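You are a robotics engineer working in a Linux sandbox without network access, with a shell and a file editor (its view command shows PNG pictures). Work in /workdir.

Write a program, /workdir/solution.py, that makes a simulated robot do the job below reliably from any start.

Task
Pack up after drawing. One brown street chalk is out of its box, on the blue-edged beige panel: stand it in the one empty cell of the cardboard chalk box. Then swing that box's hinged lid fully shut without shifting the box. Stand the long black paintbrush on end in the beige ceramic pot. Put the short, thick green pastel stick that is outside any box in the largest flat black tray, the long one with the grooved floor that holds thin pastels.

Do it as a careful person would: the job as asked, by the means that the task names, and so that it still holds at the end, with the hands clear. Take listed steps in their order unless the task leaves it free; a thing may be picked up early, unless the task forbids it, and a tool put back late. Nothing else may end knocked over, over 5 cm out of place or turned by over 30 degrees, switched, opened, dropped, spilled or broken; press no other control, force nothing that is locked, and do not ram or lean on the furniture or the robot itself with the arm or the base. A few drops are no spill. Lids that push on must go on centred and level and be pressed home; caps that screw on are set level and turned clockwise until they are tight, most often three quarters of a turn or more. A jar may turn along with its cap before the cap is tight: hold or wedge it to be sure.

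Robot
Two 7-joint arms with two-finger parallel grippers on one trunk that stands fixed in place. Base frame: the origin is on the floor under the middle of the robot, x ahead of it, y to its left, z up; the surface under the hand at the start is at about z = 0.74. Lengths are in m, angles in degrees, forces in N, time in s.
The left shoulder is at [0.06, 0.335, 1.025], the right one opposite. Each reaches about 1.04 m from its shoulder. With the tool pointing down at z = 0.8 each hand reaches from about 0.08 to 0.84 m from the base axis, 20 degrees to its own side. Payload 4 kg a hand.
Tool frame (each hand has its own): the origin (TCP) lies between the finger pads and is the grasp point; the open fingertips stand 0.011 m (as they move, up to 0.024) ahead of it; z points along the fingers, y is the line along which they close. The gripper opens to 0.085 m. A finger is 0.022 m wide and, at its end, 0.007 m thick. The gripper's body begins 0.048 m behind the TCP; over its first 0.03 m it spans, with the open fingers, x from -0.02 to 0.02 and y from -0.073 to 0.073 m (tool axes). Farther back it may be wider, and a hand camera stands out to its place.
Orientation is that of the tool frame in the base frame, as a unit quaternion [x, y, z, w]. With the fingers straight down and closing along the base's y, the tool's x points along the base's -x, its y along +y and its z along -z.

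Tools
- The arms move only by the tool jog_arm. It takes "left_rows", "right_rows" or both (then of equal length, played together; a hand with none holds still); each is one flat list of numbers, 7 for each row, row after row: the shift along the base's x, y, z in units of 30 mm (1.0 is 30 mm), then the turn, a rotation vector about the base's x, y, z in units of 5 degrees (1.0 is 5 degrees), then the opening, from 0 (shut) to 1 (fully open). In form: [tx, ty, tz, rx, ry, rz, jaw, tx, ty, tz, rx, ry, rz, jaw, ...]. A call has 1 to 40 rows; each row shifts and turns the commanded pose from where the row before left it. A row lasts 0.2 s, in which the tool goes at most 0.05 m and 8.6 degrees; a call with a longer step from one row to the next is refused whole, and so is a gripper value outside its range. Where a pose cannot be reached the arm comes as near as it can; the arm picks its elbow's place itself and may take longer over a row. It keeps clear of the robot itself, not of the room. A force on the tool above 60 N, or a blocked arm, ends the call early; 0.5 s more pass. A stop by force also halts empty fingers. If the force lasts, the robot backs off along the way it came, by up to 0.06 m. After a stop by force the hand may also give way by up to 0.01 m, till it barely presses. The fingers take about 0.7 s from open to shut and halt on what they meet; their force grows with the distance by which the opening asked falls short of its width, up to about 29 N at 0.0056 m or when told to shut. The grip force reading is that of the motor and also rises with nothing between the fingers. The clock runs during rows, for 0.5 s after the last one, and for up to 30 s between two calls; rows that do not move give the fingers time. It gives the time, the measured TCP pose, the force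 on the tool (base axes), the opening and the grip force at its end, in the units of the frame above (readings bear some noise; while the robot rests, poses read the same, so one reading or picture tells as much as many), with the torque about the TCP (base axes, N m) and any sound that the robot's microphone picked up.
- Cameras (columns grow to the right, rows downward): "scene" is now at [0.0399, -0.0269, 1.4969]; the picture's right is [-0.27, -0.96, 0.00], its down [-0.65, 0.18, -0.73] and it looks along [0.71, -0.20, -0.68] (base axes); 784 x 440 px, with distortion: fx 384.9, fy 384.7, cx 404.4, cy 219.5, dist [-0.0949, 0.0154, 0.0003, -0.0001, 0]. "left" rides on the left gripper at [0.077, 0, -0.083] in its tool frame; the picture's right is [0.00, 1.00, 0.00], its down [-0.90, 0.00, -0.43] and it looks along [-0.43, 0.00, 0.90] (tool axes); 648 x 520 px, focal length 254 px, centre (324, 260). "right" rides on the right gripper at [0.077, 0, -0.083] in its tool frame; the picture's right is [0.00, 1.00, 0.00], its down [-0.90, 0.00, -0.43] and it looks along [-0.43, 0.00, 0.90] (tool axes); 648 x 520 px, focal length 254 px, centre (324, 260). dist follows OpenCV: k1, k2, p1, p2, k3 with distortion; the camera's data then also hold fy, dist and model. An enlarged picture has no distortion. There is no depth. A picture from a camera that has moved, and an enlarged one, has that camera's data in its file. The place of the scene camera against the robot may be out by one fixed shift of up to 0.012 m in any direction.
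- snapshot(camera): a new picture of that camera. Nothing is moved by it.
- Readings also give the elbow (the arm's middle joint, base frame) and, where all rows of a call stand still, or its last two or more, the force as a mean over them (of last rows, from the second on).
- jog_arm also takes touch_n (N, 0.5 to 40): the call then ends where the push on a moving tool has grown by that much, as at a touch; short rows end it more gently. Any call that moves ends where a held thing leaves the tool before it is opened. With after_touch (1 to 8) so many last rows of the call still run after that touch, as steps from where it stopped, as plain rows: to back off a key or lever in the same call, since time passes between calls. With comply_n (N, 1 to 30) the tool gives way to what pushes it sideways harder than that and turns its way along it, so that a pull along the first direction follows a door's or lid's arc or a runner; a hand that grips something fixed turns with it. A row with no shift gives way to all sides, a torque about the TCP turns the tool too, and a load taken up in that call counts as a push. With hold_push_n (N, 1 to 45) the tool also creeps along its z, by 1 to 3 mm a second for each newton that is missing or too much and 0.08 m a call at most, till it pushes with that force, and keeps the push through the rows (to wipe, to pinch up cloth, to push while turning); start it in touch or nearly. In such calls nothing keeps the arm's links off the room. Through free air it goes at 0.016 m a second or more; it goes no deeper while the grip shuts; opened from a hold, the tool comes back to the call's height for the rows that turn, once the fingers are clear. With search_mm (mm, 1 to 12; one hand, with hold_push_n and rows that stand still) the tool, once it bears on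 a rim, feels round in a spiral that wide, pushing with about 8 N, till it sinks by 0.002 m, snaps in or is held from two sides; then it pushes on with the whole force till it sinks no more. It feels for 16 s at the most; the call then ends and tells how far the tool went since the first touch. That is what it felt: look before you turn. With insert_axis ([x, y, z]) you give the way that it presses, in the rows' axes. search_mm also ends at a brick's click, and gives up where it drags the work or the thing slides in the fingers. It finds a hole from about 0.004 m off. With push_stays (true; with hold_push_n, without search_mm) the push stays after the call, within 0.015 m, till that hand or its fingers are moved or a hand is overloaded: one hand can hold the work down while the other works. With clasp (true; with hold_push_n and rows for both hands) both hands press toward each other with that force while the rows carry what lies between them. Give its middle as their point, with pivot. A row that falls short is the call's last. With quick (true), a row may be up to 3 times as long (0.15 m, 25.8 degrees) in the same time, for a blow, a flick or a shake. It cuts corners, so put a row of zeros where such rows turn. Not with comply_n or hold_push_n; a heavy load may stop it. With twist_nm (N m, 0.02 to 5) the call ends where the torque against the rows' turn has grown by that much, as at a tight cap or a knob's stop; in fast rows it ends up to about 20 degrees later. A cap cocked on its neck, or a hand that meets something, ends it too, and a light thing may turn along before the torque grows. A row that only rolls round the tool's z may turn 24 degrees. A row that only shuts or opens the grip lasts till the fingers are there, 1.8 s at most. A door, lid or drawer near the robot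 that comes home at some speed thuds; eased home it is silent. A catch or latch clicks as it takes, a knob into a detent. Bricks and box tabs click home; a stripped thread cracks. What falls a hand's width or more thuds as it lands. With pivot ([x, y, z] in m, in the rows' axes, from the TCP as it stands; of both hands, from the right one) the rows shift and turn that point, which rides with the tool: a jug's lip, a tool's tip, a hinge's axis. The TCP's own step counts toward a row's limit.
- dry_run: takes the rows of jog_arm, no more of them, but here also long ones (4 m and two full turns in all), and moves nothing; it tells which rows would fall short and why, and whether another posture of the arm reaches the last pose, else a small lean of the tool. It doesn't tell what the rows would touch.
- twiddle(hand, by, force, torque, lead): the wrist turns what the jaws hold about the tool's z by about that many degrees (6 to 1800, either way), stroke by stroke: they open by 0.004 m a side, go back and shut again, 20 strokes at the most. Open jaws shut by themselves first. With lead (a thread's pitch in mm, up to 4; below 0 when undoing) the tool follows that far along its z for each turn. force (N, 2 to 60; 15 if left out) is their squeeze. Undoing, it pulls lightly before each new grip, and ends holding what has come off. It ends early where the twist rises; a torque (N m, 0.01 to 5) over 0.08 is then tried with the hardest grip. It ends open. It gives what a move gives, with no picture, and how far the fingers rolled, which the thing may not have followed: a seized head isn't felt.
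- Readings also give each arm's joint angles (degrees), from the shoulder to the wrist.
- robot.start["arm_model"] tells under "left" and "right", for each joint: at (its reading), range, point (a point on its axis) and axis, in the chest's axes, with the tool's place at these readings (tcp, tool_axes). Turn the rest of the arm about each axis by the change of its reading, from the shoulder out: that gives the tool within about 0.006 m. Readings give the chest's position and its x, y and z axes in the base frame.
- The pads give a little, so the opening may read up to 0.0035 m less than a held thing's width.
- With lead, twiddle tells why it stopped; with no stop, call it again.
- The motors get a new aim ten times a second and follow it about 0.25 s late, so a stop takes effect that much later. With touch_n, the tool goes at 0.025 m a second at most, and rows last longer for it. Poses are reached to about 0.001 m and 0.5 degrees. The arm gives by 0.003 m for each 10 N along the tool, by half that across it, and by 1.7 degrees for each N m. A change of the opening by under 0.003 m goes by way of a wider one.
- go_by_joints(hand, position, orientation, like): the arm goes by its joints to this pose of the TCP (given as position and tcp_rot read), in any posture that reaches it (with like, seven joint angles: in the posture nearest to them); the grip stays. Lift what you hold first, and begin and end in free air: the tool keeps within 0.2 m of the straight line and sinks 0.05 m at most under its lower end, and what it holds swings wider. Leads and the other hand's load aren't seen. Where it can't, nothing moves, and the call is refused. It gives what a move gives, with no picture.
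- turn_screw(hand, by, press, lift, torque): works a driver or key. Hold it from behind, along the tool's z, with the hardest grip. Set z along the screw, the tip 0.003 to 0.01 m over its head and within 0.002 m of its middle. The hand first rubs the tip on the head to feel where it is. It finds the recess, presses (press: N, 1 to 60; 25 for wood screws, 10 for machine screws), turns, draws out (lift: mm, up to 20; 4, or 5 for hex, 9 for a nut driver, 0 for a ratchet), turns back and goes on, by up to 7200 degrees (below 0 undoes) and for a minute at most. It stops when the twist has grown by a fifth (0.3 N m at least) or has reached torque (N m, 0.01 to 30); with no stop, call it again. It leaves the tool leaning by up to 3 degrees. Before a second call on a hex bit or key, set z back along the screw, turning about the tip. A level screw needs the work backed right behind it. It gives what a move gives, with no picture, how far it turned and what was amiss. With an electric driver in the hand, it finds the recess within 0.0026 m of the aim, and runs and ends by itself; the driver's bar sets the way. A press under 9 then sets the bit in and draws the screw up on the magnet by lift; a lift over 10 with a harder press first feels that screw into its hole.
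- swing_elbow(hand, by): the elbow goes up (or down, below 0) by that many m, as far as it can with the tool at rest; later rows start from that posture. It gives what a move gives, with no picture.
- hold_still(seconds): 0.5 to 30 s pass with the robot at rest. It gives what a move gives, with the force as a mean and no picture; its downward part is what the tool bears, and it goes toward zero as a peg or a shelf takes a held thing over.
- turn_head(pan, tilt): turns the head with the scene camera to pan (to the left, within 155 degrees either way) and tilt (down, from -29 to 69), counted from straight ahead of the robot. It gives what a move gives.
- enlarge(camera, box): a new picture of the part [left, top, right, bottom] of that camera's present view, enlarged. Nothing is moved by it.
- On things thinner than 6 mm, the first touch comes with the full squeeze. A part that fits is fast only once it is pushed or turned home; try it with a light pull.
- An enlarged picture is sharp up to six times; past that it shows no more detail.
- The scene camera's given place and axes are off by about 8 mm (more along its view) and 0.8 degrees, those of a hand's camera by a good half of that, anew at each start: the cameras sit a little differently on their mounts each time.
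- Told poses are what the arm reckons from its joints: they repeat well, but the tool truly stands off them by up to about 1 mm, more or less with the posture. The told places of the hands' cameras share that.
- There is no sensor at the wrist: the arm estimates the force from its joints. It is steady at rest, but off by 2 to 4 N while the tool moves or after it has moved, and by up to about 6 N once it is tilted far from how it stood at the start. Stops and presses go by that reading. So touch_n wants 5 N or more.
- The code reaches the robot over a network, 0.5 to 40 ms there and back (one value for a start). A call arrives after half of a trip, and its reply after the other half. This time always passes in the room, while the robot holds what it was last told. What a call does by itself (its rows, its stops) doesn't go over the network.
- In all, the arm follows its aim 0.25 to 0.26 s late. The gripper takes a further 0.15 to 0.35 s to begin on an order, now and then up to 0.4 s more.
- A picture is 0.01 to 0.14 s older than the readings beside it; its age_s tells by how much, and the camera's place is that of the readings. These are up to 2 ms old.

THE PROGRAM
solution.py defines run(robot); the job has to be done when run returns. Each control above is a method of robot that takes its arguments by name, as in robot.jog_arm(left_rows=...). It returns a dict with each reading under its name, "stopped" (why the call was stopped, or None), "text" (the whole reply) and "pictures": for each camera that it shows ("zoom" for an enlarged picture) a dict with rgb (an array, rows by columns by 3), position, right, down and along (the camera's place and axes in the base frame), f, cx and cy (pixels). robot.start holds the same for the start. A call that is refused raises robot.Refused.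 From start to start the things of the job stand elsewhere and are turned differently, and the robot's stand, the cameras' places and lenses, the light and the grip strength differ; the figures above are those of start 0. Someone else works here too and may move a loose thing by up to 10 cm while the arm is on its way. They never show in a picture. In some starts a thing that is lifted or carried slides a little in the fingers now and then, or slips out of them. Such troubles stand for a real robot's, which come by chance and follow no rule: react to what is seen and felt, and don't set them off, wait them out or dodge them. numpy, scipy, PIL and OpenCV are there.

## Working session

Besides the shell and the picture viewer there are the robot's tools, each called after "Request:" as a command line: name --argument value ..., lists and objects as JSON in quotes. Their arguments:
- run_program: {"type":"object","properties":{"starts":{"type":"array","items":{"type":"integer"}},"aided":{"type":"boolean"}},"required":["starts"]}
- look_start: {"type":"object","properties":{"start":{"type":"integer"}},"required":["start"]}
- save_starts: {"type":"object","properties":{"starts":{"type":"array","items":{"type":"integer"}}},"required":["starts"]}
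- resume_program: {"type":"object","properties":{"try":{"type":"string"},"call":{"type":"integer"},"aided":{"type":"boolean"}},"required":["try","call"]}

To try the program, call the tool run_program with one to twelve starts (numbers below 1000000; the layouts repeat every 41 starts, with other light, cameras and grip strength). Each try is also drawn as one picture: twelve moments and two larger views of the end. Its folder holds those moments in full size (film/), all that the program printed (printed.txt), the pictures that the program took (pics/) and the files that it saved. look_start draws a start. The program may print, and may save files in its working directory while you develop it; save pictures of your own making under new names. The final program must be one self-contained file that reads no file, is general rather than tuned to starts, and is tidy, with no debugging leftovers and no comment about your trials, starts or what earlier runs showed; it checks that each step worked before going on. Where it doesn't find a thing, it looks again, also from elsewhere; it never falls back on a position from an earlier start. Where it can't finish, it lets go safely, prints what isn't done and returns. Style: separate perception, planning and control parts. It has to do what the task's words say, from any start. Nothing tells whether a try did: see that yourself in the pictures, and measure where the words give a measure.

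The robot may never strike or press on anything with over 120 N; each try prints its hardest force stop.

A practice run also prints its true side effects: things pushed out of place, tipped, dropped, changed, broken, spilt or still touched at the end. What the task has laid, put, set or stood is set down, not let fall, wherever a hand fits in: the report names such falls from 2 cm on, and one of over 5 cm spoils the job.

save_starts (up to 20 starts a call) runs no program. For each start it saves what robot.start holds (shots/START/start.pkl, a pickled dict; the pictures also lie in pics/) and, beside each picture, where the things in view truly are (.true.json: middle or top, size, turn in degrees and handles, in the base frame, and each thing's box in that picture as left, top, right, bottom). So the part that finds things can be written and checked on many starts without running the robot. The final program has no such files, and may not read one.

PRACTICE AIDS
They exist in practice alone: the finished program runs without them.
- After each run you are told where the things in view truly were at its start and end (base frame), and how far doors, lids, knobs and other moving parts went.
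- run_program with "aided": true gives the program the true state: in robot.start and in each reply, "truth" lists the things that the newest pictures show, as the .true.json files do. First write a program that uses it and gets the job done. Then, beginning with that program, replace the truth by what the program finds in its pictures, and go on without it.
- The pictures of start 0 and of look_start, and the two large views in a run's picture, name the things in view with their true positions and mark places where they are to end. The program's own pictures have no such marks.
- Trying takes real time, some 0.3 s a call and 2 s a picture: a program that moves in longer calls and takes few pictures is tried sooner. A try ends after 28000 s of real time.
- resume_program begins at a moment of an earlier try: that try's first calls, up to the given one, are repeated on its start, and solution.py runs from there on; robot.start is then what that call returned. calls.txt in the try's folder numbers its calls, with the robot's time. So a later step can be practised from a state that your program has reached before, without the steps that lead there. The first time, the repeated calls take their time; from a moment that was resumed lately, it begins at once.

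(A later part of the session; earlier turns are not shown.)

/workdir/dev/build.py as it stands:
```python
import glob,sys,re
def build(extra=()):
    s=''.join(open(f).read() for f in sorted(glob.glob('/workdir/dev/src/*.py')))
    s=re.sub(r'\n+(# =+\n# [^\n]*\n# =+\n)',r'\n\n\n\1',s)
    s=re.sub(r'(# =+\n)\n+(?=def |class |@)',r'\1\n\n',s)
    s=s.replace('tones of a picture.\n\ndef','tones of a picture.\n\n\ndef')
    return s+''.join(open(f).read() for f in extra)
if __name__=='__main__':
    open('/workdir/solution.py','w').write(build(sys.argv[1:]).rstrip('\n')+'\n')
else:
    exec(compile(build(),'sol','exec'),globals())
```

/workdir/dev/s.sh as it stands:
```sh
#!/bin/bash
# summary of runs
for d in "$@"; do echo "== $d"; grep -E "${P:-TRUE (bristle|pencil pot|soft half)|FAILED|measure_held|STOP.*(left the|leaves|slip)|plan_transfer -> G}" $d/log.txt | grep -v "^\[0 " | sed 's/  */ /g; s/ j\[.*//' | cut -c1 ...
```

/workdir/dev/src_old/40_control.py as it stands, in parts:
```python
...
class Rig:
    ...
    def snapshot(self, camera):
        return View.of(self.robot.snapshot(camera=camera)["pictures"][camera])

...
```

```bash
cd /workdir/dev; cat src/30_planning.py; cat src/25_scene.py
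```

```text
# ======================================================================================
# Planning: the arm
# ======================================================================================

MAX_REACH = 0.729       # shoulder to wrist, with the elbow still a little bent
EASY_REACH = 0.70
ENTRY_Z = 1.05          # the hand changes posture only at this height, above all things
ELBOW_ROOM = 0.50       # the elbows keep this near to the robot's middle, since the room beside it isn't seen

# Signs and offsets of the joint angles that keep the tool in place: shoulder and wrist can each be flipped.
TWINS = [([1, shoulder, 1, 1, 1, wrist, 1], 90 * np.array([1 - shoulder, 0, 1 - shoulder, 0, 1 - wrist, 0, 1 - wrist]))
         for shoulder in (1, -1) for wrist in (1, -1)]


class Chain:
    """Kinematics of one arm. Like the real arm, it follows a path with the least joint motion."""

    def __init__(self, model, chest):
        self.zero = np.array(model["at"], float)
        self.limits = np.array(model["range"], float)
        self.axes = np.array([unit(chest.R @ axis) for axis in model["axis"]])
        self.anchors = chest.apply(model["point"])
        self.tool = chest @ Pose.of(model["tcp"], model["tool_axes"])
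        self.shoulder = self.anchors[1]
        self.hand_length = np.linalg.norm(self.tool.p - self.anchors[5])

    def frames(self, joints):
        """The tool's pose, and a point on each joint with its axis."""
        R, t, points, axes = np.eye(3), np.zeros(3), [], []
        for axis, anchor, angle in zip(self.axes, self.anchors, joints - self.zero):
            points.append(R @ anchor + t)
            axes.append(R @ axis)
            R = R @ turn(axis * angle)
            t = points[-1] - R @ anchor
        return Pose(t, R) @ self.tool, np.array(points), np.array(axes)

    def jacobian(self, tool, points, axes):
        return np.vstack([np.cross(axes, tool.p - points).T, axes.T * self.hand_length])

    def solve(self, joints, pose, rounds=6):
        """The nearest joint angles that give a pose, with the joints' points; None if it isn't reached."""
        for _ in range(rounds):
            tool, points, axes = self.frames(joints)
            error = np.r_[pose.p - tool.p, self.hand_length * cv2.Rodrigues(pose.R @ tool.R.T)[0].ravel()]
            if np.linalg.norm(error) < 7e-4:
                return joints, points
            J = self.jacobian(tool, points, axes)
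            change = np.degrees(J.T @ np.linalg.solve(J @ J.T + 2e-5 * np.eye(6), error))
            joints = joints + change * min(1.0, 25 / np.abs(change).max())
        return None

    def margin(self, joints):
        return min((joints - self.limits[:, 0]).min(), (self.limits[:, 1] - joints).min())

    def reach(self, pose):
        return np.linalg.norm(pose.p - self.hand_length * pose.R[:, 2] - self.shoulder)

    def drawn_in(self, pose, reach=EASY_REACH):
        """The pose, shifted level towards the shoulder until it is within reach."""
        inward = unit((self.shoulder - pose.p + self.hand_length * pose.R[:, 2]) * [1, 1, 0])
        for _ in range(100):
            if self.reach(pose) <= reach:
                break
            pose = pose.moved(0.004 * inward)
        return pose

    def strain(self, joints, points):
        """How awkward a posture is: a low elbow, a joint near its limit, a straight wrist."""
        shoulder, elbow, wrist = points[1], points[3], points[5]
        line = unit(wrist - shoulder)
        swivel = angle_between(elbow - shoulder - line * ((elbow - shoulder) @ line), UP - line * line[2])
        rolls = np.abs(joints[[0, 2, 4, 6]]).max()
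        return ((swivel / 60) ** 2 + (max(rolls - 135, 0) / 30) ** 2 + (max(abs(joints[5]) - 100, 0) / 15) ** 2
                + (max(30 - abs(joints[5]), 0) / 20) ** 2 + 0.15 * (joints[5] < 0) + (joints[0] / 300) ** 2)

    def postures(self, pose):
        """Joint angles that give a pose, from all round the elbow's circle, easiest first."""
        joints = self.zero
        for step in between(self.tool, pose):
            joints = (self.solve(joints, step) or (joints,))[0]
        start = self.solve(joints, pose, 30)
        if start is None:
            return []
        circle = [start]
        for sense in (1, -1):
            joints, along = start[0], None
            for _ in range(14):
                idle = np.linalg.svd(self.jacobian(*self.frames(joints)))[2][-1]
                along = idle * (sense if along is None else np.sign(idle @ along))
                step = self.solve(joints + 18 * along, pose)
                if step is None:
                    break
                joints = step[0]
                circle.append(step)
        found = [(wrapped(joints * signs + offsets), points) for joints, points in circle for signs, offsets in TWINS]
        found = [(self.strain(joints, points), joints) for joints, points in found if self.margin(joints) > 6]
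        easiest = [joints for _, joints in sorted(found, key=lambda item: item[0])[:12]]
        return [step[0] for step in (self.solve(joints, pose, 12) for joints in easiest) if step]


def between(start, end, step=0.03, step_angle=6.0, long_way=False):
    """Poses from start (left out) to end: a straight line, an even swing of the fingers, an even roll."""
    tip = swing(start.R[:, 2], end.R[:, 2])
    rest = (turn(tip) @ start.R).T @ end.R
    roll = np.degrees(np.arctan2(rest[1, 0], rest[0, 0]))
    if long_way:
        roll -= 360 * np.sign(roll)
    count = max(np.linalg.norm(end.p - start.p) / step, np.hypot(np.linalg.norm(tip), roll) / step_angle, 1)
    parts = np.linspace(0, 1, int(np.ceil(count)) + 1)[1:]
    return [Pose(start.p + (end.p - start.p) * s, turn(tip * s) @ start.R @ turn(UP * roll * s)) for s in parts]


# ======================================================================================
# Planning: keeping clear
# ======================================================================================

def block(xs, ys, zs, spacing=0.014):
    """Points over the faces of a block."""
    ticks = [np.linspace(a, b, int(abs(b - a) / spacing) + 2) for a, b in (xs, ys, zs)]
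    points = np.stack(np.meshgrid(*ticks, indexing="ij"), -1)
    outer = np.ones(points.shape[:3], bool)
    outer[1:-1, 1:-1, 1:-1] = False
    return points[outer]


def finger_points(opening):
    half, lead = opening / 2, fingertip_lead(opening)
    pad = (-PAD_HALF_WIDTH, PAD_HALF_WIDTH)
    finger = np.vstack([block(pad, (half, half + PAD_THICKNESS), (lead - 0.006, lead)),
                        block(pad, (half, half + 0.013), (lead - 0.04, lead - 0.006))])
    return np.vstack([finger, finger * [1, -1, 1]])


def fingertips(tool, opening):
    return tool.apply([[0, side * (opening + PAD_THICKNESS) / 2, fingertip_lead(opening)] for side in (1, -1)])


def hand_points(opening):
    """Points over the hand, in the tool frame."""
    half, lead = opening / 2, fingertip_lead(opening)
    joint, knuckle = np.array([0, half + 0.025, lead - 0.042]), np.array([0, 0.061 + 0.15 * opening, -0.065])
    edge = np.vstack([np.linspace(joint, knuckle, 5), np.linspace(knuckle, knuckle - [0, 0, 0.025], 3)])
    links = np.vstack([edge * [1, side, 1] + [x, 0, 0] for side in (1, -1) for x in (-0.018, 0, 0.018)])
    wrist = Rod(np.array([0, 0, -0.18]), UP, 0.17, 0.038).surface(10, 14)
    return np.vstack([finger_points(opening), links, wrist,
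                      block((-0.02, 0.02), (-0.04, 0.04), (-0.095, -0.048), 0.02),
                      block((-0.055, -0.035), (-0.02, 0.02), (-0.12, -0.083)),
                      block((0.064, 0.097), (-0.014, 0.014), (-0.113, -0.082)),
                      block((0.04, 0.076), (-0.047, 0.047), (-0.165, -0.142), 0.02)])


def load_points(held):
    return held.surface(int(held.length / 0.012) + 2, 6)


def sag_points(held):
    """Points over a load as it is held, and as it would be if it tipped between the pads."""
    return np.vstack([load_points(held) @ turn([0, angle, 0]) for angle in np.linspace(-45, 45, 7)])


class Relief:
    """The height of the things that stand on the desk, widened by several margins."""

    def __init__(self, box, columns):
        self.grid = Grid.over(-0.2, 1.4, -0.9, 0.9, 0.004)
        ground = self.grid.points(0.0)
        height = np.full(self.grid.shape, DESK_Z, np.float32)
        for centre, radius, top in columns:
            inside = np.linalg.norm(ground[..., :2] - centre[:2], axis=-1) < radius
            height[inside] = np.maximum(height[inside], top)
        if box is not None:
            local = box.pose.inverse().apply(ground)
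            height[(abs(local[..., 0]) < BOX_WIDTH / 2) & (abs(local[..., 1]) < BOX_DEPTH / 2)] = HINGE_Z
            along, radius = np.meshgrid(np.linspace(-0.5, 0.5, 80) * BOX_WIDTH, np.linspace(0, LID_LENGTH, 60))
            lid = box.lid_point(along, radius, box.lid_angle)
            np.maximum.at(height, self.grid.index(lid), lid[..., 2])
        self.tight, self.near, self.wide, self.far = (cv2.dilate(height, self.grid.disc(margin))
                                                      for margin in (0.004, 0.008, 0.02, 0.06))

    def clearance(self, points, heights):
        return (points[:, 2] - heights[self.grid.index(points)]).min()

    def crowding(self, points):
        """0 where points keep well clear of all that stands on the desk, up to 1 where they come close."""
        heights = self.wide[self.grid.index(points)]
        tall = heights > DESK_Z + 0.001
        return float(np.clip((heights + 0.015 - points[:, 2])[tall].max(initial=0) / 0.015, 0, 1))

    def arm_clears(self, joints_at):
        links = np.vstack([np.linspace(joints_at[2], joints_at[3], 4), np.linspace(joints_at[3], joints_at[5], 9)])
        return self.clearance(links, self.far) > 0.065 and joints_at[3][2] > DESK_Z + 0.22


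class Router:
    """Finds paths that one arm can follow without touching anything.

    Plans are made without slack where that can be done. They are carried out with it, as the arm never quite
    takes the planned posture.
    """

    def __init__(self, chain, relief, slack=False):
        self.chain, self.relief, self.slack = chain, relief, slack

    def fits(self, pose, body):
        heights = self.relief.tight if self.slack else self.relief.near
        return self.chain.reach(pose) <= MAX_REACH and self.relief.clearance(pose.apply(body), heights) > -0.001

    def sound(self, before, joints, points):
        """Whether a step keeps off the joints' limits, whips no joint round and leaves the arm clear."""
        margin, whip, elbow = (1, 22, ELBOW_ROOM + 0.04) if self.slack else (5, 14, ELBOW_ROOM)
        return (self.chain.margin(joints) > margin and abs(joints - before)[::2].max() < whip
                and abs(points[3, 1]) < elbow and self.relief.arm_clears(points))

    def trace(self, joints, poses, body):
        """The joint angles at the end of a path and the worst strain on the way; None if it can't be done."""
        strain = 0.0
        for pose in poses:
            step = self.chain.solve(joints, pose) if self.fits(pose, body) else None
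            if step is None or not self.sound(joints, *step):
                return None
            joints = step[0]
            strain = max(strain, self.chain.strain(*step))
        return joints, strain

    def route(self, joints, start, waypoints, body):
        """A path through waypoints, rolling whichever way the wrist allows: (poses, joints, strain) or None."""
        if not waypoints:
            return [], joints, 0.0
        for long_way in (False, True)[:1 + (start.gap_to(waypoints[0])[1] > 60)]:
            poses = [self.chain.drawn_in(pose, max(EASY_REACH, self.chain.reach(start), self.chain.reach(waypoints[0])))
                     for pose in between(start, waypoints[0], long_way=long_way)]
            leg = self.trace(joints, poses, body)
            rest = leg and self.route(leg[0], waypoints[0], waypoints[1:], body)
            if rest:
                return poses + rest[0], rest[1], max(leg[1], rest[2])
        return None

    def above(self, pose, height):
        reach = min(self.chain.reach(pose), MAX_REACH) - height / 5
        return self.chain.drawn_in(pose.raised(height), max(EASY_REACH, reach))

    def lifted(self, pose, body):
        """Just above a pose, and as far aside as it takes to free a load from a tall thing beside it; else None."""
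        shifts = [way * level(heading) for way in np.arange(0.005, 0.05, 0.005) for heading in range(0, 360, 20)]
        poses = (self.above(pose.moved(shift), 0.035) for shift in (0.0, *shifts))
        return next((above for above in poses if self.fits(above, body)), None)

    def entry(self, pose):
        return self.chain.drawn_in(pose.raised(max(ENTRY_Z - pose.p[2], 0)))

    def ways_in(self, pose, body):
        """Ways to come down on a pose from its entry, as (joints at the pose, joints at the entry, strain)."""
        stops = [self.above(pose, height) for height in (0.04, 0.12) if pose.p[2] + height < ENTRY_Z]
        for joints in self.chain.postures(pose)[:8:2] if self.fits(pose, body) else ():
            up = self.route(joints, pose, [*stops, self.entry(pose)], body)
            down = up and self.route(up[1], self.entry(pose), [*stops[::-1], pose], body)
            if down:
                yield down[1], up[1], down[2]

    def carry(self, joints, start, end, hand, held, shun):
        """The lowest path that is clear even if the load sags, going round the (centre, radius) spots to shun."""
        body, sag, relief = np.vstack([hand, load_points(held)]), sag_points(held), self.relief

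        def has_room(pose, z):
            near_end = min(np.linalg.norm((pose.p - anchor.p)[:2]) for anchor in (start, end)) < 0.04
            return ((near_end or relief.crowding(pose.apply(body)) < 0.7)
                    and (pose.p[2] < z - 0.001 or relief.clearance(pose.apply(sag), relief.near) > 0.012))

        ways = [[]] + [[centre + side * (radius + 0.04) * unit(np.cross(end.p - start.p, UP))]
                       for centre, radius in shun for side in (1, -1)]
        ways.sort(key=lambda way: (crosses([start.p, *way, end.p], shun), path_length([start.p, *way, end.p])))
        for way, z in itertools.product(ways, np.arange(max(start.p[2], end.p[2]), ENTRY_Z + 0.05, 0.035)):
            first, last = self.above(start, z - start.p[2]), self.above(end, z - end.p[2])
            middle = [self.chain.drawn_in(Pose(np.r_[point[:2], z], last.R)) for point in way]
            found = has_room(first, z) and self.route(joints, start, [first, *middle, last, end], body)
            if found and all(has_room(pose, z) for pose in found[0]):
                return found
        return None


def path_length(points):
    return np.linalg.norm(np.diff(np.array(points)[:, :2], axis=0), axis=1).sum()


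def crosses(points, spots):
    line = np.vstack([np.linspace(a[:2], b[:2], 30) for a, b in zip(points, points[1:])])
    return any(np.linalg.norm(line - centre[:2], axis=1).min() < radius for centre, radius in spots)

def is_brush(rod):
    return rod.length == BRUSH_LENGTH


def own_clutter(points, rod):
    """Which of the points count as clutter for a lying rod's own sake: the rod and the strip of desk that it hides."""
    along = np.clip((points - rod.centre) @ rod.axis, -rod.length / 2, rod.length / 2)
    return np.linalg.norm((points - rod.at(along))[..., :2], axis=-1) < (0 if is_brush(rod) else rod.radius + 0.012)


@dataclass
class Scene:
    """What has been seen of the desk so far."""
    clutter: np.ndarray = None      # the cells of the desk grid that aren't seen to be bare
    box: Box = None
    pot: np.ndarray = None
    bowl: np.ndarray = None
    sharpener: np.ndarray = None
    tray_spot: TraySpot = None
    brush_top: np.ndarray = None    # the middle of what stands out of the pot
    snags: tuple = ()               # where the two fingertips were each time something stopped them

    def columns(self):
        """Upright things as (place, radius, top)."""
        known = [(self.pot, POT_RADIUS, POT_RIM_Z), (self.bowl, BOWL_RADIUS, BOWL_RIM_Z + 0.002),
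                 (self.sharpener, SHARPENER_RADIUS + 0.008, SHARPENER_TOP_Z), (self.brush_top, 0.05, POT_FLOOR_Z + 0.2)]
        return [column for column in known if column[0] is not None]

    def spots_to_shun(self):
        """Where a thing that slips from the fingers would be lost, as (place, radius)."""
        return [] if self.bowl is None else [(self.bowl, BOWL_RADIUS + 0.004)]

    def bowl_gap(self, points):
        """How near the points come to the bowl, whose wall flares out towards its rim."""
        if self.bowl is None:
            return np.inf
        wall = np.interp(points[:, 2], (DESK_Z, BOWL_RIM_Z), (BOWL_FOOT_RADIUS, BOWL_RADIUS))
        return np.maximum(np.linalg.norm((points - self.bowl)[:, :2], axis=1) - wall, points[:, 2] - BOWL_RIM_Z).min()

    def clutter_under(self, points, rod):
        """The share of the points that stand over something other than the bare desk and the rod on it."""
        if not len(points) or rod.foot_z > DESK_Z + 0.004:
            return 0.0
        return float((self.clutter[DESK_GRID.index(points)] & ~own_clutter(points, rod)).mean())

    def snagged(self, tips):
        """Whether the fingertips have been stopped more than once on their way down to about these places."""
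        gaps = (np.linalg.norm((tips[:, None] - snag)[..., :2], axis=-1).min(1).max() for snag in self.snags)
        return sum(gap < 0.01 for gap in gaps) > 1
```

```bash
cd /workdir/runs/075_start467; ls pics | head -80; ls film; cat ../../dev/pm.py; cat ../../dev/v.sh
```

```text
000_left.json
000_left.png
000_right.json
000_right.png
000_scene.json
000_scene.png
006_scene.json
006_scene.png
007_scene.json
007_scene.png
008_scene.json
008_scene.png
009_zoom.json
009_zoom.png
010_scene.json
010_scene.png
011_zoom.json
011_zoom.png
016_left.json
016_left.png
023_zoom.json
023_zoom.png
024_zoom.json
024_zoom.png
031_left.json
031_left.png
035_left.json
035_left.png
038_left.json
038_left.png
050_left.json
050_left.png
058_left.json
058_left.png
062_left.json
062_left.png
065_left.json
065_left.png
072_zoom.json
072_zoom.png
073_zoom.json
073_zoom.png
076_zoom.json
076_zoom.png
077_zoom.json
077_zoom.png
095_scene.json
095_scene.png
096_zoom.json
096_zoom.png
109_scene.json
109_scene.png
110_zoom.json
110_zoom.png
111_scene.json
111_scene.png
112_zoom.json
112_zoom.png
113_scene.json
113_scene.png
114_zoom.json
114_zoom.png
115_zoom.json
115_zoom.png
120_right.json
120_right.png
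126_zoom.json
126_zoom.png
127_zoom.json
127_zoom.png
134_right.json
134_right.png
137_right.json
137_right.png
141_scene.json
141_scene.png
142_zoom.json
142_zoom.png
143_scene.json
143_scene.png
00_0s.png
01_34s.png
02_91s.png
03_154s.png
04_209s.png
05_287s.png
06_414s.png
07_461s.png
08_505s.png
09_540s.png
10_608s.png
11_648s.png
import sys
from PIL import Image, ImageDraw
cols,w=int(sys.argv[1]),int(sys.argv[2]); files=sys.argv[3:]
ims=[Image.open(f).convert('RGB') for f in files]
ims=[im.resize((w,round(im.height*w/im.width)),Image.LANCZOS) for im in ims]
h=max(im.height for im in ims)
M=Image.new('RGB',(cols*w,h*((len(ims)+cols-1)//cols)))
for i,(im,f) in enumerate(zip(ims,files)):
    ImageDraw.Draw(im).text((3,3),f.split('/')[-1],fill=(255,255,0)); M.paste(im,((i%cols)*w,(i//cols)*h))
M.save('/tmp/m.png')
#!/bin/bash
grep -v "measure_lying\|TRUE \(hard\|square\|blunt\|pencil t\|fixa\|large\|shav\|elec\|chalk\|slot\|sanded\)\|pot_near\|seek_pot\|survey\|black_in\|brush_is_in\|measure_pot\|calibrate\|STOP.*as much as" $1/log.txt | sed 's/  */ /g; s/ j\[.*//' | cut -c1-140
```

```bash
cd /workdir/dev; cat spy.py; sed -n 200,262p ../runs/075_start467/calls.txt | awk '{printf "%s:%s:%s ", $1,$2,$4}'; python3 build.py spy.py
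```

```text
# ---- development logging ----
import pickle, time, functools, traceback
np.set_printoptions(suppress=True, precision=4, linewidth=220)
class Spy:
    def __init__(s, robot):
        s._r=robot; s.n=0; s.calls=0; s.T={}; s.now={}; s.sh=None; s.tag='start'; s.state=robot.start; s.f=open('log.txt','w'); s.depth=0; s.last={}
        s.note(robot.start,'all')
    def __getattr__(s,name):
        f=getattr(s._r,name)
        if name in('start','Refused'): return f
        def g(**kw):
            s.calls+=1; r=f(**kw)
            if name in('snapshot','enlarge'): s.note(r,kw['camera'])
            else:
                s.state=r
                if r['stopped']: s.log('STOP',r['stopped'][:110])
                if 'thud' in r['text'] or 'click' in r['text']: s.log('SOUND',[l for l in r['text'].split('\n') if 'thud' in l or 'click' in l])
            return r
        return g
    def log(s,*a): print(f"[{s.state['t']:.0f} c{s.calls} p{s.n}]",' '*s.depth,*a,file=s.f,flush=True)
    def note(s,r,cam):
        T=r.get('truth',[]); now={}
        for t in T:
            if s.sh is None and t['name']=='chalk box lid': s.sh=(np.array(t['pivot'])-[0.691,0.0865,0.816])*[1,1,0]
        for t in T:
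            n=t['name']; c=np.array(t.get('centre',t.get('top'))); sh=np.zeros(3) if s.sh is None else s.sh
            if n=='street chalk' and t['tilt']>80 and c[2]<0.783 and np.linalg.norm((c-sh)[:2]-[0.641,0.178])>0.012 and np.linalg.norm((c-sh)[:2]-[0.65,0.127])<0.09: continue
            if n=='soft half stick' and min(np.linalg.norm((c-sh)[:2]-q) for q in([0.686,-0.233],[0.791,0.033]))<0.012: continue
            now.setdefault(n,t)
        s.T.update(now); s.now=now
        for n,t in now.items():
            v=(t.get('centre',t.get('top')),t.get('yaw'),t.get('tilt'),t.get('now'))
            if v!=s.last.get(n):
                s.last[n]=v; extra=''
                for side in('left','right'):
                    P=Pose(np.array(s.state[side+'_position']),Rotation.from_quat(s.state[side+'_tcp_rot']).as_matrix())
                    if np.linalg.norm(P.p-v[0])<0.08: extra=f"tool{(P.inverse().apply(v[0])*1000).round(1)} dip{angle_between(P.R[:,2],UP)-90:.1f} w{s.state[side+'_width']}"
                s.log('TRUE',n,*[x for x in v if x is not None],extra)
        for k,p in r['pictures'].items():
            p=dict(p); p['png']=cv2.imencode('.png',p.pop('rgb')[...,::-1],[cv2.IMWRITE_PNG_COMPRESSION,1])[1]
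            name=f"{s.n:02d}_{s.tag}_{cam if cam!='all' else k}{'Z' if k=='zoom' else ''}"; s.n+=1
            c=CAMS.get(cam)
            pickle.dump(dict(pic=p,now=now,T=dict(s.T),sh=s.sh,fix=c and (c.fix.p,c.fix.R),desk=c and c.desk,state={k:v for k,v in s.state.items() if k not in('pictures','truth','text')}),open(name+'.pkl','wb'))
CAMS={}
def brief(x):
    if isinstance(x,Rod) and x.length>0.2 and abs(x.centre[2])<0.2: return f"Held({x.centre} pitch{np.degrees(np.arcsin(-x.axis[2])):.1f} yaw{np.degrees(x.axis[1]):.1f})"
    if isinstance(x,Rod): return f"Rod({x.centre} h{heading_of(x.axis):.1f} t{x.tilt:.1f})"
    if isinstance(x,Box): return f"Box({x.pose.p[:2]} h{heading_of(x.back):.2f} lid{x.lid_angle} {x.empty_cell})"
    if isinstance(x,Transfer): g=x.grasp; return f"Grasp({g.skew},{g.dip},{g.camera_up},{g.station:.3f}) j{x.entry_joints.round()} goal{x.goal.p}"
    if isinstance(x,View): return 'V'
    if isinstance(x,Slide): g=x.grasp; return f"Slide({g.skew},{g.dip},{g.camera_up},{g.station:.3f},{g.spare}) {x.shift[:2]}"
    if isinstance(x,Rake): return f"Rake({x.low.p} h{heading_of(x.low.R[:,2]):.0f} d{angle_between(x.low.R[:,2],UP)-90:.0f} to{heading_of(x.stroke):.0f})"
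    if isinstance(x,Pose): return f"P{x.p}"
    if isinstance(x,Arm): return x.side
    if isinstance(x,(tuple,list)): return '('+', '.join(map(brief,x[:6]))+')'
    if isinstance(x,(float,np.floating)): return f"{x:.3f}"
    return str(x)
def run(robot):
    spy=Spy(robot); G=globals()
    def wrap(f,name,tag):
        def g(*a,**k):
            old=spy.tag
            if tag: spy.tag=name
            spy.depth+=1; t0=time.process_time()
            try: r=f(*a,**k)
            except Failed as e: spy.log(name,'FAILED',e); raise
            finally: spy.depth-=1; spy.tag=old
            dt=time.process_time()-t0
            spy.log(name,'->',brief(r),f'cpu{dt:.0f}' if dt>3 else ''); return r
        return g
    for n in 'seek_box seek_pot pot_near seek_rod seek_tray_spot'.split(): G[n]=wrap(G[n],n,True)
    for n in 'fit_box fit_chalk fit_camera_to_fingers measure_lying measure_lid empty_cells black_in_pot measure_held_brush plan_transfer plan_rake plan_slide find_tray_spot'.split(): G[n]=wrap(G[n],n,False)
    for c,ns in((Eyes,'survey calibrate inspect_box chalk_at_box box_is_full lid_is_shut measure_pot brush_at_pot brush_is_in_pot stick_is_in_tray'),(Job,'look_at_rod straddle insert_chalk stand_chalk shut_lid stand_brush put_stick'),(Mover,"pick_up lower set_down rake slide")):
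        for n in ns.split(): setattr(c,n,wrap(getattr(c,n),n,True))
    follow=Arm.follow
    def fol(self,poses,touch=None):
        poses=list(poses); r=follow(self,poses,touch)
        if touch: spy.log('guarded',r,'miss',((self.pose.p-poses[-1].p)*1000).round(1),'at',self.pose.p,'w',self.width)
        return r
    Arm.follow=fol
    job=Job(spy); CAMS.update({c.name:c for c in(job.eyes.head,*job.eyes.hands.values())})
    try: job.run()
    except Exception: traceback.print_exc(); print(traceback.format_exc()[-1200:])
    spy.log('END',{k:v for k,v in vars(job.scene).items() if k not in('clutter','box')})
    print('robot time',spy.state['t'],'calls',spy.calls,'pictures',spy.n)
200:420.8:jog_arm 201:424.0:go_by_joints 202:424.7:jog_arm 203:425.8:hold_still 204:425.8:snapshot 205:428.7:hold_still 206:428.7:enlarge 207:430.3:hold_still 208:430.3:enlarge 209:431.9:hold_still 210:431.9:enlarge 211:433.4:hold_still 212:433.4:enlarge 213:437.6:go_by_joints 214:438.3:jog_arm 215:439.4:hold_still 216:439.4:snapshot 217:442.3:hold_still 218:442.3:enlarge 219:443.9:hold_still 220:443.9:enlarge 221:447.9:go_by_joints 222:450.3:jog_arm 223:453.5:go_by_joints 224:454.2:jog_arm 225:455.2:hold_still 226:455.3:snapshot 227:458.1:hold_still 228:458.2:enlarge 229:459.7:hold_still 230:459.7:enlarge 231:461.3:hold_still 232:461.3:enlarge 233:465.4:go_by_joints 234:466.2:jog_arm 235:467.2:hold_still 236:467.2:snapshot 237:470.1:hold_still 238:470.1:enlarge 239:471.7:hold_still 240:471.7:enlarge 241:473.2:hold_still 242:473.3:enlarge 243:474.8:hold_still 244:474.8:enlarge 245:478.7:go_by_joints 246:478.8:snapshot 247:479.3:enlarge 248:479.4:snapshot 249:479.5:enlarge 250:479.6:snapshot 251:481.6:enlarge 252:482.1:enlarge 253:482.6:enlarge 254:486.6:go_by_joints 255:487.3:jog_arm 256:488.3:hold_still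 257:488.4:snapshot 258:491.3:hold_still 259:491.3:enlarge 260:492.8:hold_still 261:492.9:enlarge 262:494.4:hold_still 
```

Request:
run_program --starts '[467,459,460]' --aided true

```text
start 467: the program ran to its end; ended at 317 s after 158 calls; force stops 0; side effects: none; picture: runs/076_start467/film.png
truly, at the start (base frame, m): street chalk middle [0.969, 0.212, 0.761], turned -135.0 degrees; empty cell of the chalk box top [0.641, 0.178, 0.743], turned -135.0 degrees; chalk box lid middle [0.7, 0.078, 0.875], turned to 101.0 degrees (shut 0.0, open 112.0); bristle brush middle [0.679, -0.099, 0.746], turned -132.0 degrees; pencil pot middle [0.974, -0.2, 0.788], turned 179.0 degrees; soft half stick middle [0.523, 0.037, 0.747], turned -55.0 degrees; slotted pastel tray top [0.938, -0.541, 0.752], turned -135.0 degrees; electric pencil sharpener middle [0.601, -0.297, 0.801], turned -135.0 degrees; shavings tray middle [0.592, -0.288, 0.765], turned -135.0 degrees; street chalk middle [0.579, 0.116, 0.778], turned -149.0 degrees; street chalk middle [0.6, 0.136, 0.778], turned -149.0 degrees; street chalk middle [0.621, 0.157, 0.778], turned -149.0 degrees; street chalk middle [0.599, 0.096, 0.778], turned -149.0 degrees; street chalk middle [0.62, 0.116, 0.778], turned -149.0 degrees; street chalk middle [0.641, 0.137, 0.778], turned -149.0 degrees; street chalk middle [0.619, 0.076, 0.778], turned -149.0 degrees
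truly, at the end (base frame, m): street chalk middle [0.64, 0.178, 0.778], turned -71.0 degrees; chalk box lid middle [0.649, 0.129, 0.816], turned to -0.0 degrees (shut 0.0, open 112.0); bristle brush middle [1.002, -0.197, 0.854], turned 5.0 degrees; pencil pot middle [0.974, -0.2, 0.788], turned 179.0 degrees; soft half stick middle [0.824, -0.428, 0.759], turned -75.0 degrees; slotted pastel tray top [0.938, -0.541, 0.752], turned -135.0 degrees
truly, parts that move: chalk box lid turns from 0 (shut) to 112 (open) degrees: 101 at the start, -0 to 101.1 on the way, -0 at the end; fixative spray trigger turns from 0 (shut) to 20 (open) degrees: -0 at the start, -0 to -0 on the way, -0 at the end
robot time 316.6 calls 158 pictures 55

start 459: the program ran to its end; ended at 330 s after 164 calls; force stops 0; side effects: none; picture: runs/076_start459/film.png
truly, at the start (base frame, m): street chalk middle [0.969, 0.212, 0.761], turned -135.0 degrees; empty cell of the chalk box top [0.641, 0.178, 0.743], turned -135.0 degrees; chalk box lid middle [0.7, 0.078, 0.875], turned to 101.0 degrees (shut 0.0, open 112.0); bristle brush middle [0.679, -0.099, 0.746], turned -132.0 degrees; pencil pot middle [0.96, -0.222, 0.788], turned 17.0 degrees; soft half stick middle [0.532, 0.026, 0.747], turned -136.0 degrees; slotted pastel tray top [0.938, -0.541, 0.752], turned -135.0 degrees; street chalk middle [0.579, 0.116, 0.778], turned -149.0 degrees; street chalk middle [0.6, 0.137, 0.778], turned -149.0 degrees; street chalk middle [0.599, 0.096, 0.778], turned -149.0 degrees; street chalk middle [0.621, 0.157, 0.778], turned -149.0 degrees; street chalk middle [0.62, 0.117, 0.778], turned -149.0 degrees; street chalk middle [0.619, 0.076, 0.778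], turned -149.0 degrees; street chalk middle [0.641, 0.137, 0.778], turned -149.0 degrees; street chalk middle [0.64, 0.097, 0.779], turned -149.0 degrees; electric pencil sharpener middle [0.601, -0.297, 0.801], turned -135.0 degrees
truly, at the end (base frame, m): street chalk middle [0.641, 0.177, 0.778], turned -84.0 degrees; chalk box lid middle [0.649, 0.129, 0.816], turned to -0.0 degrees (shut 0.0, open 112.0); bristle brush middle [0.988, -0.219, 0.854], turned 4.0 degrees; pencil pot middle [0.96, -0.222, 0.788], turned 17.0 degrees; soft half stick middle [0.822, -0.429, 0.759], turned -150.0 degrees; slotted pastel tray top [0.938, -0.541, 0.752], turned -135.0 degrees
truly, parts that move: chalk box lid turns from 0 (shut) to 112 (open) degrees: 101 at the start, -0 to 101 on the way, -0 at the end; fixative spray trigger turns from 0 (shut) to 20 (open) degrees: -0 at the start, -0 to -0 on the way, -0 at the end
robot time 328.7 calls 164 pictures 56

start 460: the program ran to its end; ended at 323 s after 165 calls; force stops 0; side effects: none; picture: runs/076_start460/film.png
truly, at the start (base frame, m): street chalk middle [0.969, 0.212, 0.761], turned -135.0 degrees; empty cell of the chalk box top [0.641, 0.178, 0.743], turned -135.0 degrees; chalk box lid middle [0.7, 0.078, 0.875], turned to 101.0 degrees (shut 0.0, open 112.0); bristle brush middle [0.679, -0.099, 0.746], turned -132.0 degrees; pencil pot middle [0.955, -0.288, 0.788], turned -174.0 degrees; soft half stick middle [0.552, 0.036, 0.747], turned 156.0 degrees; slotted pastel tray top [0.938, -0.541, 0.752], turned -135.0 degrees; electric pencil sharpener middle [0.601, -0.297, 0.801], turned -135.0 degrees; street chalk middle [0.579, 0.116, 0.778], turned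 -149.0 degrees; street chalk middle [0.6, 0.137, 0.778], turned -149.0 degrees; street chalk middle [0.621, 0.157, 0.778], turned -149.0 degrees; street chalk middle [0.599, 0.096, 0.778], turned -149.0 degrees; street chalk middle [0.62, 0.117, 0.778], turned -149.0 degrees; street chalk middle [0.641, 0.137, 0.778], turned -149.0 degrees; street chalk middle [0.619, 0.076, 0.778], turned -149.0 degrees; street chalk middle [0.662, 0.199, 0.778], turned -149.0 degrees
truly, at the end (base frame, m): street chalk middle [0.642, 0.178, 0.778], turned -83.0 degrees; chalk box lid middle [0.649, 0.129, 0.816], turned to -0.0 degrees (shut 0.0, open 112.0); bristle brush middle [0.985, -0.286, 0.853], turned 2.0 degrees; pencil pot middle [0.956, -0.288, 0.788], turned -175.0 degrees; soft half stick middle [0.82, -0.425, 0.759], turned 103.0 degrees; slotted pastel tray top [0.938, -0.541, 0.752], turned -135.0 degrees
truly, parts that move: chalk box lid turns from 0 (shut) to 112 (open) degrees: 101 at the start, -0 to 101 on the way, -0 at the end; fixative spray trigger turns from 0 (shut) to 20 (open) degrees: -0 at the start, -0 to -0 on the way, -0 at the end
robot time 321.9 calls 165 pictures 56
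```

```bash
cd /workdir/runs; for s in 459 460; do echo == $s; sed -n 120,215p 075_start$s/calls.txt | awk '{printf "%s:%s:%s ", $1,$2,$4}'; echo; ls 075_start$s/pics | grep png | tr '\n' ' '; echo; done; ls 075_start467/pics | grep png | tr '\n' ' '; cat ../dev/src/45_eyes.py | sed -n 60,182p
```

```text
== 459
120:259.1:hold_still 121:259.2:snapshot 122:261.4:jog_arm 123:262.2:jog_arm 124:263.3:hold_still 125:263.3:snapshot 126:266.6:jog_arm 127:267.6:hold_still 128:267.7:snapshot 129:270.1:jog_arm 130:270.9:jog_arm 131:271.9:hold_still 132:272.0:snapshot 133:275.3:jog_arm 134:276.3:hold_still 135:276.3:snapshot 136:278.7:jog_arm 137:281.8:jog_arm 138:283.5:jog_arm 139:284.3:go_by_joints 140:286.1:jog_arm 141:287.2:hold_still 142:287.2:snapshot 143:289.5:jog_arm 144:290.5:hold_still 145:290.6:snapshot 146:293.8:jog_arm 147:294.8:hold_still 148:294.8:snapshot 149:298.0:jog_arm 150:299.2:jog_arm 151:301.4:jog_arm 152:303.1:jog_arm 153:304.3:jog_arm 154:314.6:go_by_joints 155:314.6:snapshot 156:315.6:enlarge 157:315.6:snapshot 158:316.0:enlarge 159:316.1:snapshot 160:319.5:enlarge 161:320.1:enlarge 162:323.1:jog_arm 163:326.5:go_by_joints 164:327.9:jog_arm 165:329.0:hold_still 166:329.0:enlarge 167:329.2:enlarge 168:332.7:jog_arm 169:335.1:jog_arm 170:338.5:go_by_joints 171:340.3:jog_arm 172:341.3:hold_still 173:341.3:snapshot 174:343.6:jog_arm 175:344.6:hold_still 176:344.7:snapshot 177:347.9:jog_arm 178:348.9:hold_still 179:348.9:snapshot 180:352.0:jog_arm 181:353.2:jog_arm 182:357.5:jog_arm 183:359.0:jog_arm 184:361.3:jog_arm 185:363.1:jog_arm 186:364.4:jog_arm 187:365.4:hold_still 188:365.5:snapshot 189:371.7:jog_arm 190:373.2:jog_arm 191:383.4:go_by_joints 192:385.1:jog_arm 193:386.2:hold_still 194:386.2:snapshot 195:388.4:jog_arm 196:389.4:hold_still 197:389.4:snapshot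 198:392.1:jog_arm 199:393.1:hold_still 200:393.1:snapshot 201:395.8:jog_arm 202:397.0:jog_arm 203:405.6:jog_arm 204:407.9:jog_arm 205:408.9:hold_still 206:408.9:enlarge 207:409.1:enlarge 208:409.9:jog_arm 209:414.8:jog_arm 210:417.4:jog_arm 211:419.2:jog_arm 212:420.9:jog_arm 213:422.4:jog_arm 214:428.7:go_by_joints 215:428.8:snapshot 
000_left.png 000_right.png 000_scene.png 006_scene.png 007_scene.png 008_scene.png 009_zoom.png 010_scene.png 011_zoom.png 016_left.png 023_zoom.png 024_zoom.png 031_left.png 037_left.png 041_left.png 045_left.png 056_left.png 064_left.png 067_left.png 071_left.png 077_zoom.png 078_zoom.png 081_zoom.png 082_zoom.png 102_scene.png 103_zoom.png 116_scene.png 117_zoom.png 118_scene.png 119_zoom.png 120_scene.png 121_zoom.png 122_zoom.png 127_right.png 132_zoom.png 133_zoom.png 141_right.png 144_right.png 147_right.png 151_right.png 155_right.png 159_right.png 162_right.png 170_right.png 173_right.png 176_right.png 185_scene.png 186_zoom.png 187_scene.png 188_zoom.png 189_scene.png 190_zoom.png 191_zoom.png 196_zoom.png 197_zoom.png 204_right.png 207_right.png 210_right.png 220_right.png 227_right.png 230_right.png 234_right.png 240_zoom.png 241_zoom.png 250_scene.png 251_zoom.png 252_scene.png 253_zoom.png 254_scene.png 255_zoom.png 256_zoom.png 257_zoom.png 258_zoom.png 259_zoom.png 264_right.png 267_right.png 270_right.png 281_scene.png 282_zoom.png 
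== 460
120:265.9:enlarge 121:265.9:snapshot 122:266.3:enlarge 123:266.4:snapshot 124:271.1:enlarge 125:272.3:enlarge 126:276.1:jog_arm 127:279.6:go_by_joints 128:281.0:jog_arm 129:282.0:hold_still 130:282.0:enlarge 131:282.1:enlarge 132:285.5:jog_arm 133:287.6:jog_arm 134:291.5:go_by_joints 135:293.2:jog_arm 136:294.2:hold_still 137:294.2:snapshot 138:296.6:jog_arm 139:297.6:hold_still 140:297.6:snapshot 141:302.6:jog_arm 142:303.7:hold_still 143:303.7:snapshot 144:306.5:jog_arm 145:307.9:jog_arm 146:312.5:jog_arm 147:314.0:jog_arm 148:316.2:jog_arm 149:317.9:jog_arm 150:319.3:jog_arm 151:320.3:hold_still 152:320.3:snapshot 153:331.1:jog_arm 154:332.8:jog_arm 155:340.4:go_by_joints 156:342.3:jog_arm 157:343.3:hold_still 158:343.3:snapshot 159:345.5:jog_arm 160:346.6:hold_still 161:346.6:snapshot 162:349.9:jog_arm 163:350.9:hold_still 164:350.9:snapshot 165:353.8:jog_arm 166:354.9:jog_arm 167:355.8:jog_arm 168:357.5:jog_arm 169:360.0:jog_arm 170:366.5:go_by_joints 171:366.5:snapshot 172:367.4:enlarge 173:367.4:snapshot 174:367.7:enlarge 175:367.8:snapshot 176:371.8:enlarge 177:375.3:jog_arm 178:378.8:go_by_joints 179:380.1:jog_arm 180:381.1:hold_still 181:381.1:enlarge 182:381.1:enlarge 183:382.7:jog_arm 184:384.7:jog_arm 185:392.5:go_by_joints 186:394.3:jog_arm 187:395.3:hold_still 188:395.3:snapshot 189:397.1:jog_arm 190:398.1:hold_still 191:398.1:snapshot 192:400.7:jog_arm 193:401.7:hold_still 194:401.7:snapshot 195:404.6:jog_arm 196:405.7:jog_arm 197:414.4:jog_arm 198:415.2:jog_arm 199:416.2:hold_still 200:416.2:enlarge 201:416.3:enlarge 202:417.3:jog_arm 203:422.1:jog_arm 204:424.6:jog_arm 205:426.3:jog_arm 206:428.1:jog_arm 207:429.7:jog_arm 208:436.2:go_by_joints 209:436.2:snapshot 210:436.8:enlarge 211:436.8:snapshot 212:437.6:enlarge 213:437.7:snapshot 214:437.9:enlarge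 215:437.9:enlarge 
000_left.png 000_right.png 000_scene.png 006_scene.png 007_scene.png 008_scene.png 009_zoom.png 010_scene.png 011_zoom.png 016_left.png 023_zoom.png 024_zoom.png 031_left.png 037_left.png 041_left.png 044_left.png 056_left.png 064_left.png 067_left.png 071_left.png 078_zoom.png 079_zoom.png 082_zoom.png 083_zoom.png 101_scene.png 102_zoom.png 115_scene.png 116_zoom.png 117_scene.png 118_zoom.png 119_scene.png 120_zoom.png 121_zoom.png 126_right.png 132_zoom.png 133_zoom.png 140_right.png 143_right.png 147_scene.png 148_zoom.png 149_scene.png 150_zoom.png 151_scene.png 152_zoom.png 153_zoom.png 159_zoom.png 160_zoom.png 166_right.png 170_right.png 173_right.png 183_right.png 190_right.png 193_right.png 197_right.png 204_scene.png 205_zoom.png 206_scene.png 207_zoom.png 208_scene.png 209_zoom.png 214_zoom.png 215_zoom.png 222_right.png 225_right.png 228_right.png 235_zoom.png 236_zoom.png 244_scene.png 245_zoom.png 246_scene.png 247_zoom.png 248_scene.png 249_zoom.png 250_zoom.png 251_zoom.png 252_zoom.png 253_zoom.png 258_right.png 261_right.png 264_right.png 275_scene.png 276_zoom.png 
000_left.png 000_right.png 000_scene.png 006_scene.png 007_scene.png 008_scene.png 009_zoom.png 010_scene.png 011_zoom.png 016_left.png 023_zoom.png 024_zoom.png 031_left.png 035_left.png 038_left.png 050_left.png 058_left.png 062_left.png 065_left.png 072_zoom.png 073_zoom.png 076_zoom.png 077_zoom.png 095_scene.png 096_zoom.png 109_scene.png 110_zoom.png 111_scene.png 112_zoom.png 113_scene.png 114_zoom.png 115_zoom.png 120_right.png 126_zoom.png 127_zoom.png 134_right.png 137_right.png 141_scene.png 142_zoom.png 143_scene.png 144_zoom.png 145_scene.png 146_zoom.png 147_zoom.png 153_zoom.png 154_zoom.png 161_right.png 164_right.png 171_right.png 174_right.png 179_right.png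 185_right.png 198_scene.png 199_scene.png 200_zoom.png 201_zoom.png 206_right.png 210_right.png 213_right.png 219_zoom.png 221_zoom.png 227_scene.png 228_zoom.png 229_scene.png 230_zoom.png 231_scene.png 232_zoom.png 233_zoom.png 234_zoom.png 239_left.png 241_zoom.png 243_zoom.png 245_zoom.png 247_zoom.png 252_left.png 254_zoom.png 256_zoom.png 262_right.png 264_zoom.png 266_zoom.png 269_zoom.png 273_right.png 275_zoom.png 277_zoom.png 279_zoom.png 281_zoom.png 283_scene.png 284_zoom.png 285_scene.png 286_zoom.png 287_scene.png 288_zoom.png 289_zoom.png 290_zoom.png 294_left.png 296_zoom.png 298_zoom.png 300_zoom.png 302_zoom.png 306_left.png 309_zoom.png 314_right.png 316_zoom.png 318_zoom.png 320_zoom.png 324_right.png 326_zoom.png 329_zoom.png 331_zoom.png 333_zoom.png 335_scene.png 336_zoom.png 337_scene.png 338_zoom.png 339_scene.png 340_zoom.png 341_zoom.png 342_zoom.png 346_left.png 348_zoom.png 350_zoom.png 352_zoom.png 354_zoom.png 358_left.png 361_zoom.png 366_right.png 368_zoom.png 370_zoom.png 372_zoom.png 376_right.png 378_zoom.png 380_zoom.png 383_zoom.png 385_zoom.png 387_scene.png 388_zoom.png 389_scene.png 390_zoom.png 391_scene.png 392_zoom.png 393_zoom.png 394_zoom.png 395_zoom.png 396_zoom.png 401_right.png 404_right.png 407_right.png 418_scene.png 419_zoom.png     best = spots and spot_near(max(spots, key=lambda spot: spot.room).middle)
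    return best if best and best.room > 0.02 else None


class Eyes:
    """The three cameras, and the looks that keep them in agreement with each other and with the hands."""

    def __init__(self, rig, scene):
        self.rig, self.scene = rig, scene
        self.head = Camera(rig, "scene")
        self.hands = {arm: Camera(rig, arm.side, arm) for arm in rig.arms}

    def face_desk(self):
        way = DESK_GRID.points(DESK_Z).mean((0, 1)) - self.head.told.camera.p
        self.rig.command("turn_head", pan=float(heading_of(way)), tilt=float(angle_between(way, way * [1, 1, 0])))
        self.head.desk = desk_colour(self.head.whole(), DESK_GRID.points(DESK_Z)[::5, ::5].reshape(-1, 3))

    def survey(self):
        """Notes the bare parts of the desk and the tall things on it."""
        view = self.head.whole()
        self.scene.clutter = find_clutter(view)
        places = {"pot": find_pot(view, DESK_GRID), "bowl": find_bowl(view), "sharpener": find_sharpener(view)}
        for name, place in places.items():
            if place is not None:
                setattr(self.scene, name, place)

    def calibrate(self, arm):
        """Learns a hand camera's true place from the open fingertips over the bare desk; tells whether it could."""
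        camera = self.hands[arm]
        view = camera.whole()
        fitted, share = fit_camera_to_fingers(view, arm.pose)
        if share > 0.7:
            points = DESK_GRID.points(DESK_Z)[~self.scene.clutter][::7]
            camera.adopt(fitted.camera)
            camera.desk = desk_colour(fitted, points[np.linalg.norm((points - arm.pose.p)[:, :2], axis=1) < 0.25])
        return share > 0.7

    def box_from_both(self, arm, points, blockers):
        """Measures the box from a hand and makes the head agree with that. Gives both views and the box."""
        fit = measure_box(self.hands[arm].close_up(points), self.scene.box, [0.001] * 3 + [0.3] * 3, blockers)
        if fit is None:
            raise Failed(f"the {arm.side} hand's camera doesn't show the open box")
        near, box = fit
        fit = measure_box(self.head.close_up(points), box, SCENE_CAMERA_SPREAD, blockers)
        if fit is None:
            raise Failed("the head's camera doesn't show the open box")
        far = replace(fit[0], camera=box.pose @ fit[1].pose.inverse() @ fit[0].camera)
        self.head.adopt(far.camera)
        return near, far, box

    def inspect_box(self, arm):
        """Measures the box and finds its empty cell."""
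        near, far, box = self.box_from_both(arm, self.scene.box.corners(0.025), finger_blockers(arm.pose, arm.width))
        empty = empty_cells([near, far], box)
        if len(empty) != 1:
            raise Failed(f"the box shows {len(empty)} empty cells")
        self.scene.box = replace(box, empty_cell=empty[0])

    def chalk_at_box(self, arm, held):
        """Measures the box and, against it, the chalk in the hand. Gives the chalk in the tool's frame."""
        chalk = held.carried(arm.pose)
        points = np.vstack([self.scene.box.corners(0.008), chalk.surface()])
        near, far, self.scene.box = self.box_from_both(arm, points, [chalk, *finger_blockers(arm.pose, arm.width)])
        held = measure_held_chalk([near, far], arm.pose, held)
        if held is None:
            raise Failed("the chalk isn't seen clearly in the hand")
        return held

    def box_from_head(self):
        box = self.scene.box
        lid = box.lid_point(np.array([-0.6, 0.6]) * BOX_WIDTH, LID_LENGTH + 0.01, box.lid_angle)
        return self.head.close_up(np.vstack([box.corners(0.02), lid]))

    def box_is_full(self):
        """Also notes how far the lid stands open."""
        fit = self.scene.box and measure_box(self.box_from_head(), self.scene.box, [1e-4] * 3 + [0.01] * 3)
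        if fit is None:
            return False
        view, box = fit
        self.scene.box = replace(box, lid_angle=measure_lid(view, box, np.arange(80.0, 120.0))[0])
        return not empty_cells([view], box)

    def lid_is_shut(self):
        view, box = self.box_from_head(), self.scene.box
        angle, clarity = measure_lid(view, box, np.arange(0.0, 30.0))
        shut = angle < 3 and clarity > 0.3 and len(empty_cells([view], box)) > len(Box.cells()) - 3
        if shut:
            self.scene.box = replace(box, lid_angle=0.0)
        return shut

    def measure_pot(self, arm):
        """Measures the pot from a hand and makes the head agree with that."""
        pot = pot_near(self.hands[arm], self.scene.pot)
        if pot is None:
            raise Failed(f"the {arm.side} hand's camera doesn't show the pot")
        self.scene.pot, from_head = pot, pot_near(self.head, pot)
        if from_head is not None:
            self.head.adopt(self.head.corrected(self.head.told).camera.moved(pot - from_head))

    def brush_at_pot(self, load):
        """Measures the brush in the hand and the pot under it; tells whether both are seen."""
        foot = load.arm.pose.apply(load.held.at(BRUSH_FOOT))
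        held = measure_held_brush(self.hands[load.arm].close_up_around(foot, 0.07), load.arm.pose, load.held)
        pot = pot_near(self.head, self.scene.pot)
        if held is None or pot is None:
            return False
        load.held, self.scene.pot = held, pot
        return True

    def brush_is_in_pot(self):
        if self.scene.pot is None:
            return False
        view = self.head.close_up_around(self.scene.pot, 0.08)
        pot = find_pot(view, Grid.around(self.scene.pot, 0.06, 0.001))
        return black_in_pot(view, self.scene.pot if pot is None else pot) > 0.03

    def stick_is_in_tray(self):
        spot = self.scene.tray_spot
        if spot is None:
            return False
        view, grid = self.head.close_up_around(spot.middle, 0.1), Grid.around(spot.middle, 0.08, 0.001)
        return any(measure_lying(view, STICK, guess) for guess in lying_candidates(view, STICK, grid, TRAY_FLOOR_Z))
```

```bash
cd /workdir/runs/075_start467/pics; python3 ../../../dev/pm.py 3 500 206_right.png 213_right.png 219_zoom.png 221_zoom.png 227_scene.png 230_zoom.png; cat > /workdir/solution.py <<'E'
import numpy as np
def run(robot):
    s=robot.start
    print(s['text'][:1500])
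    for t in s.get('truth',[]):
        if 'brush' in t['name'] or 'pot' in t['name']: print(t)
    r=robot.snapshot(camera='scene')
    for t in r.get('truth',[]):
        if 'brush' in t['name'] or 'pot' in t['name']: print(t)
    robot.snapshot(camera='right')
E
```

```text
(no output)
```

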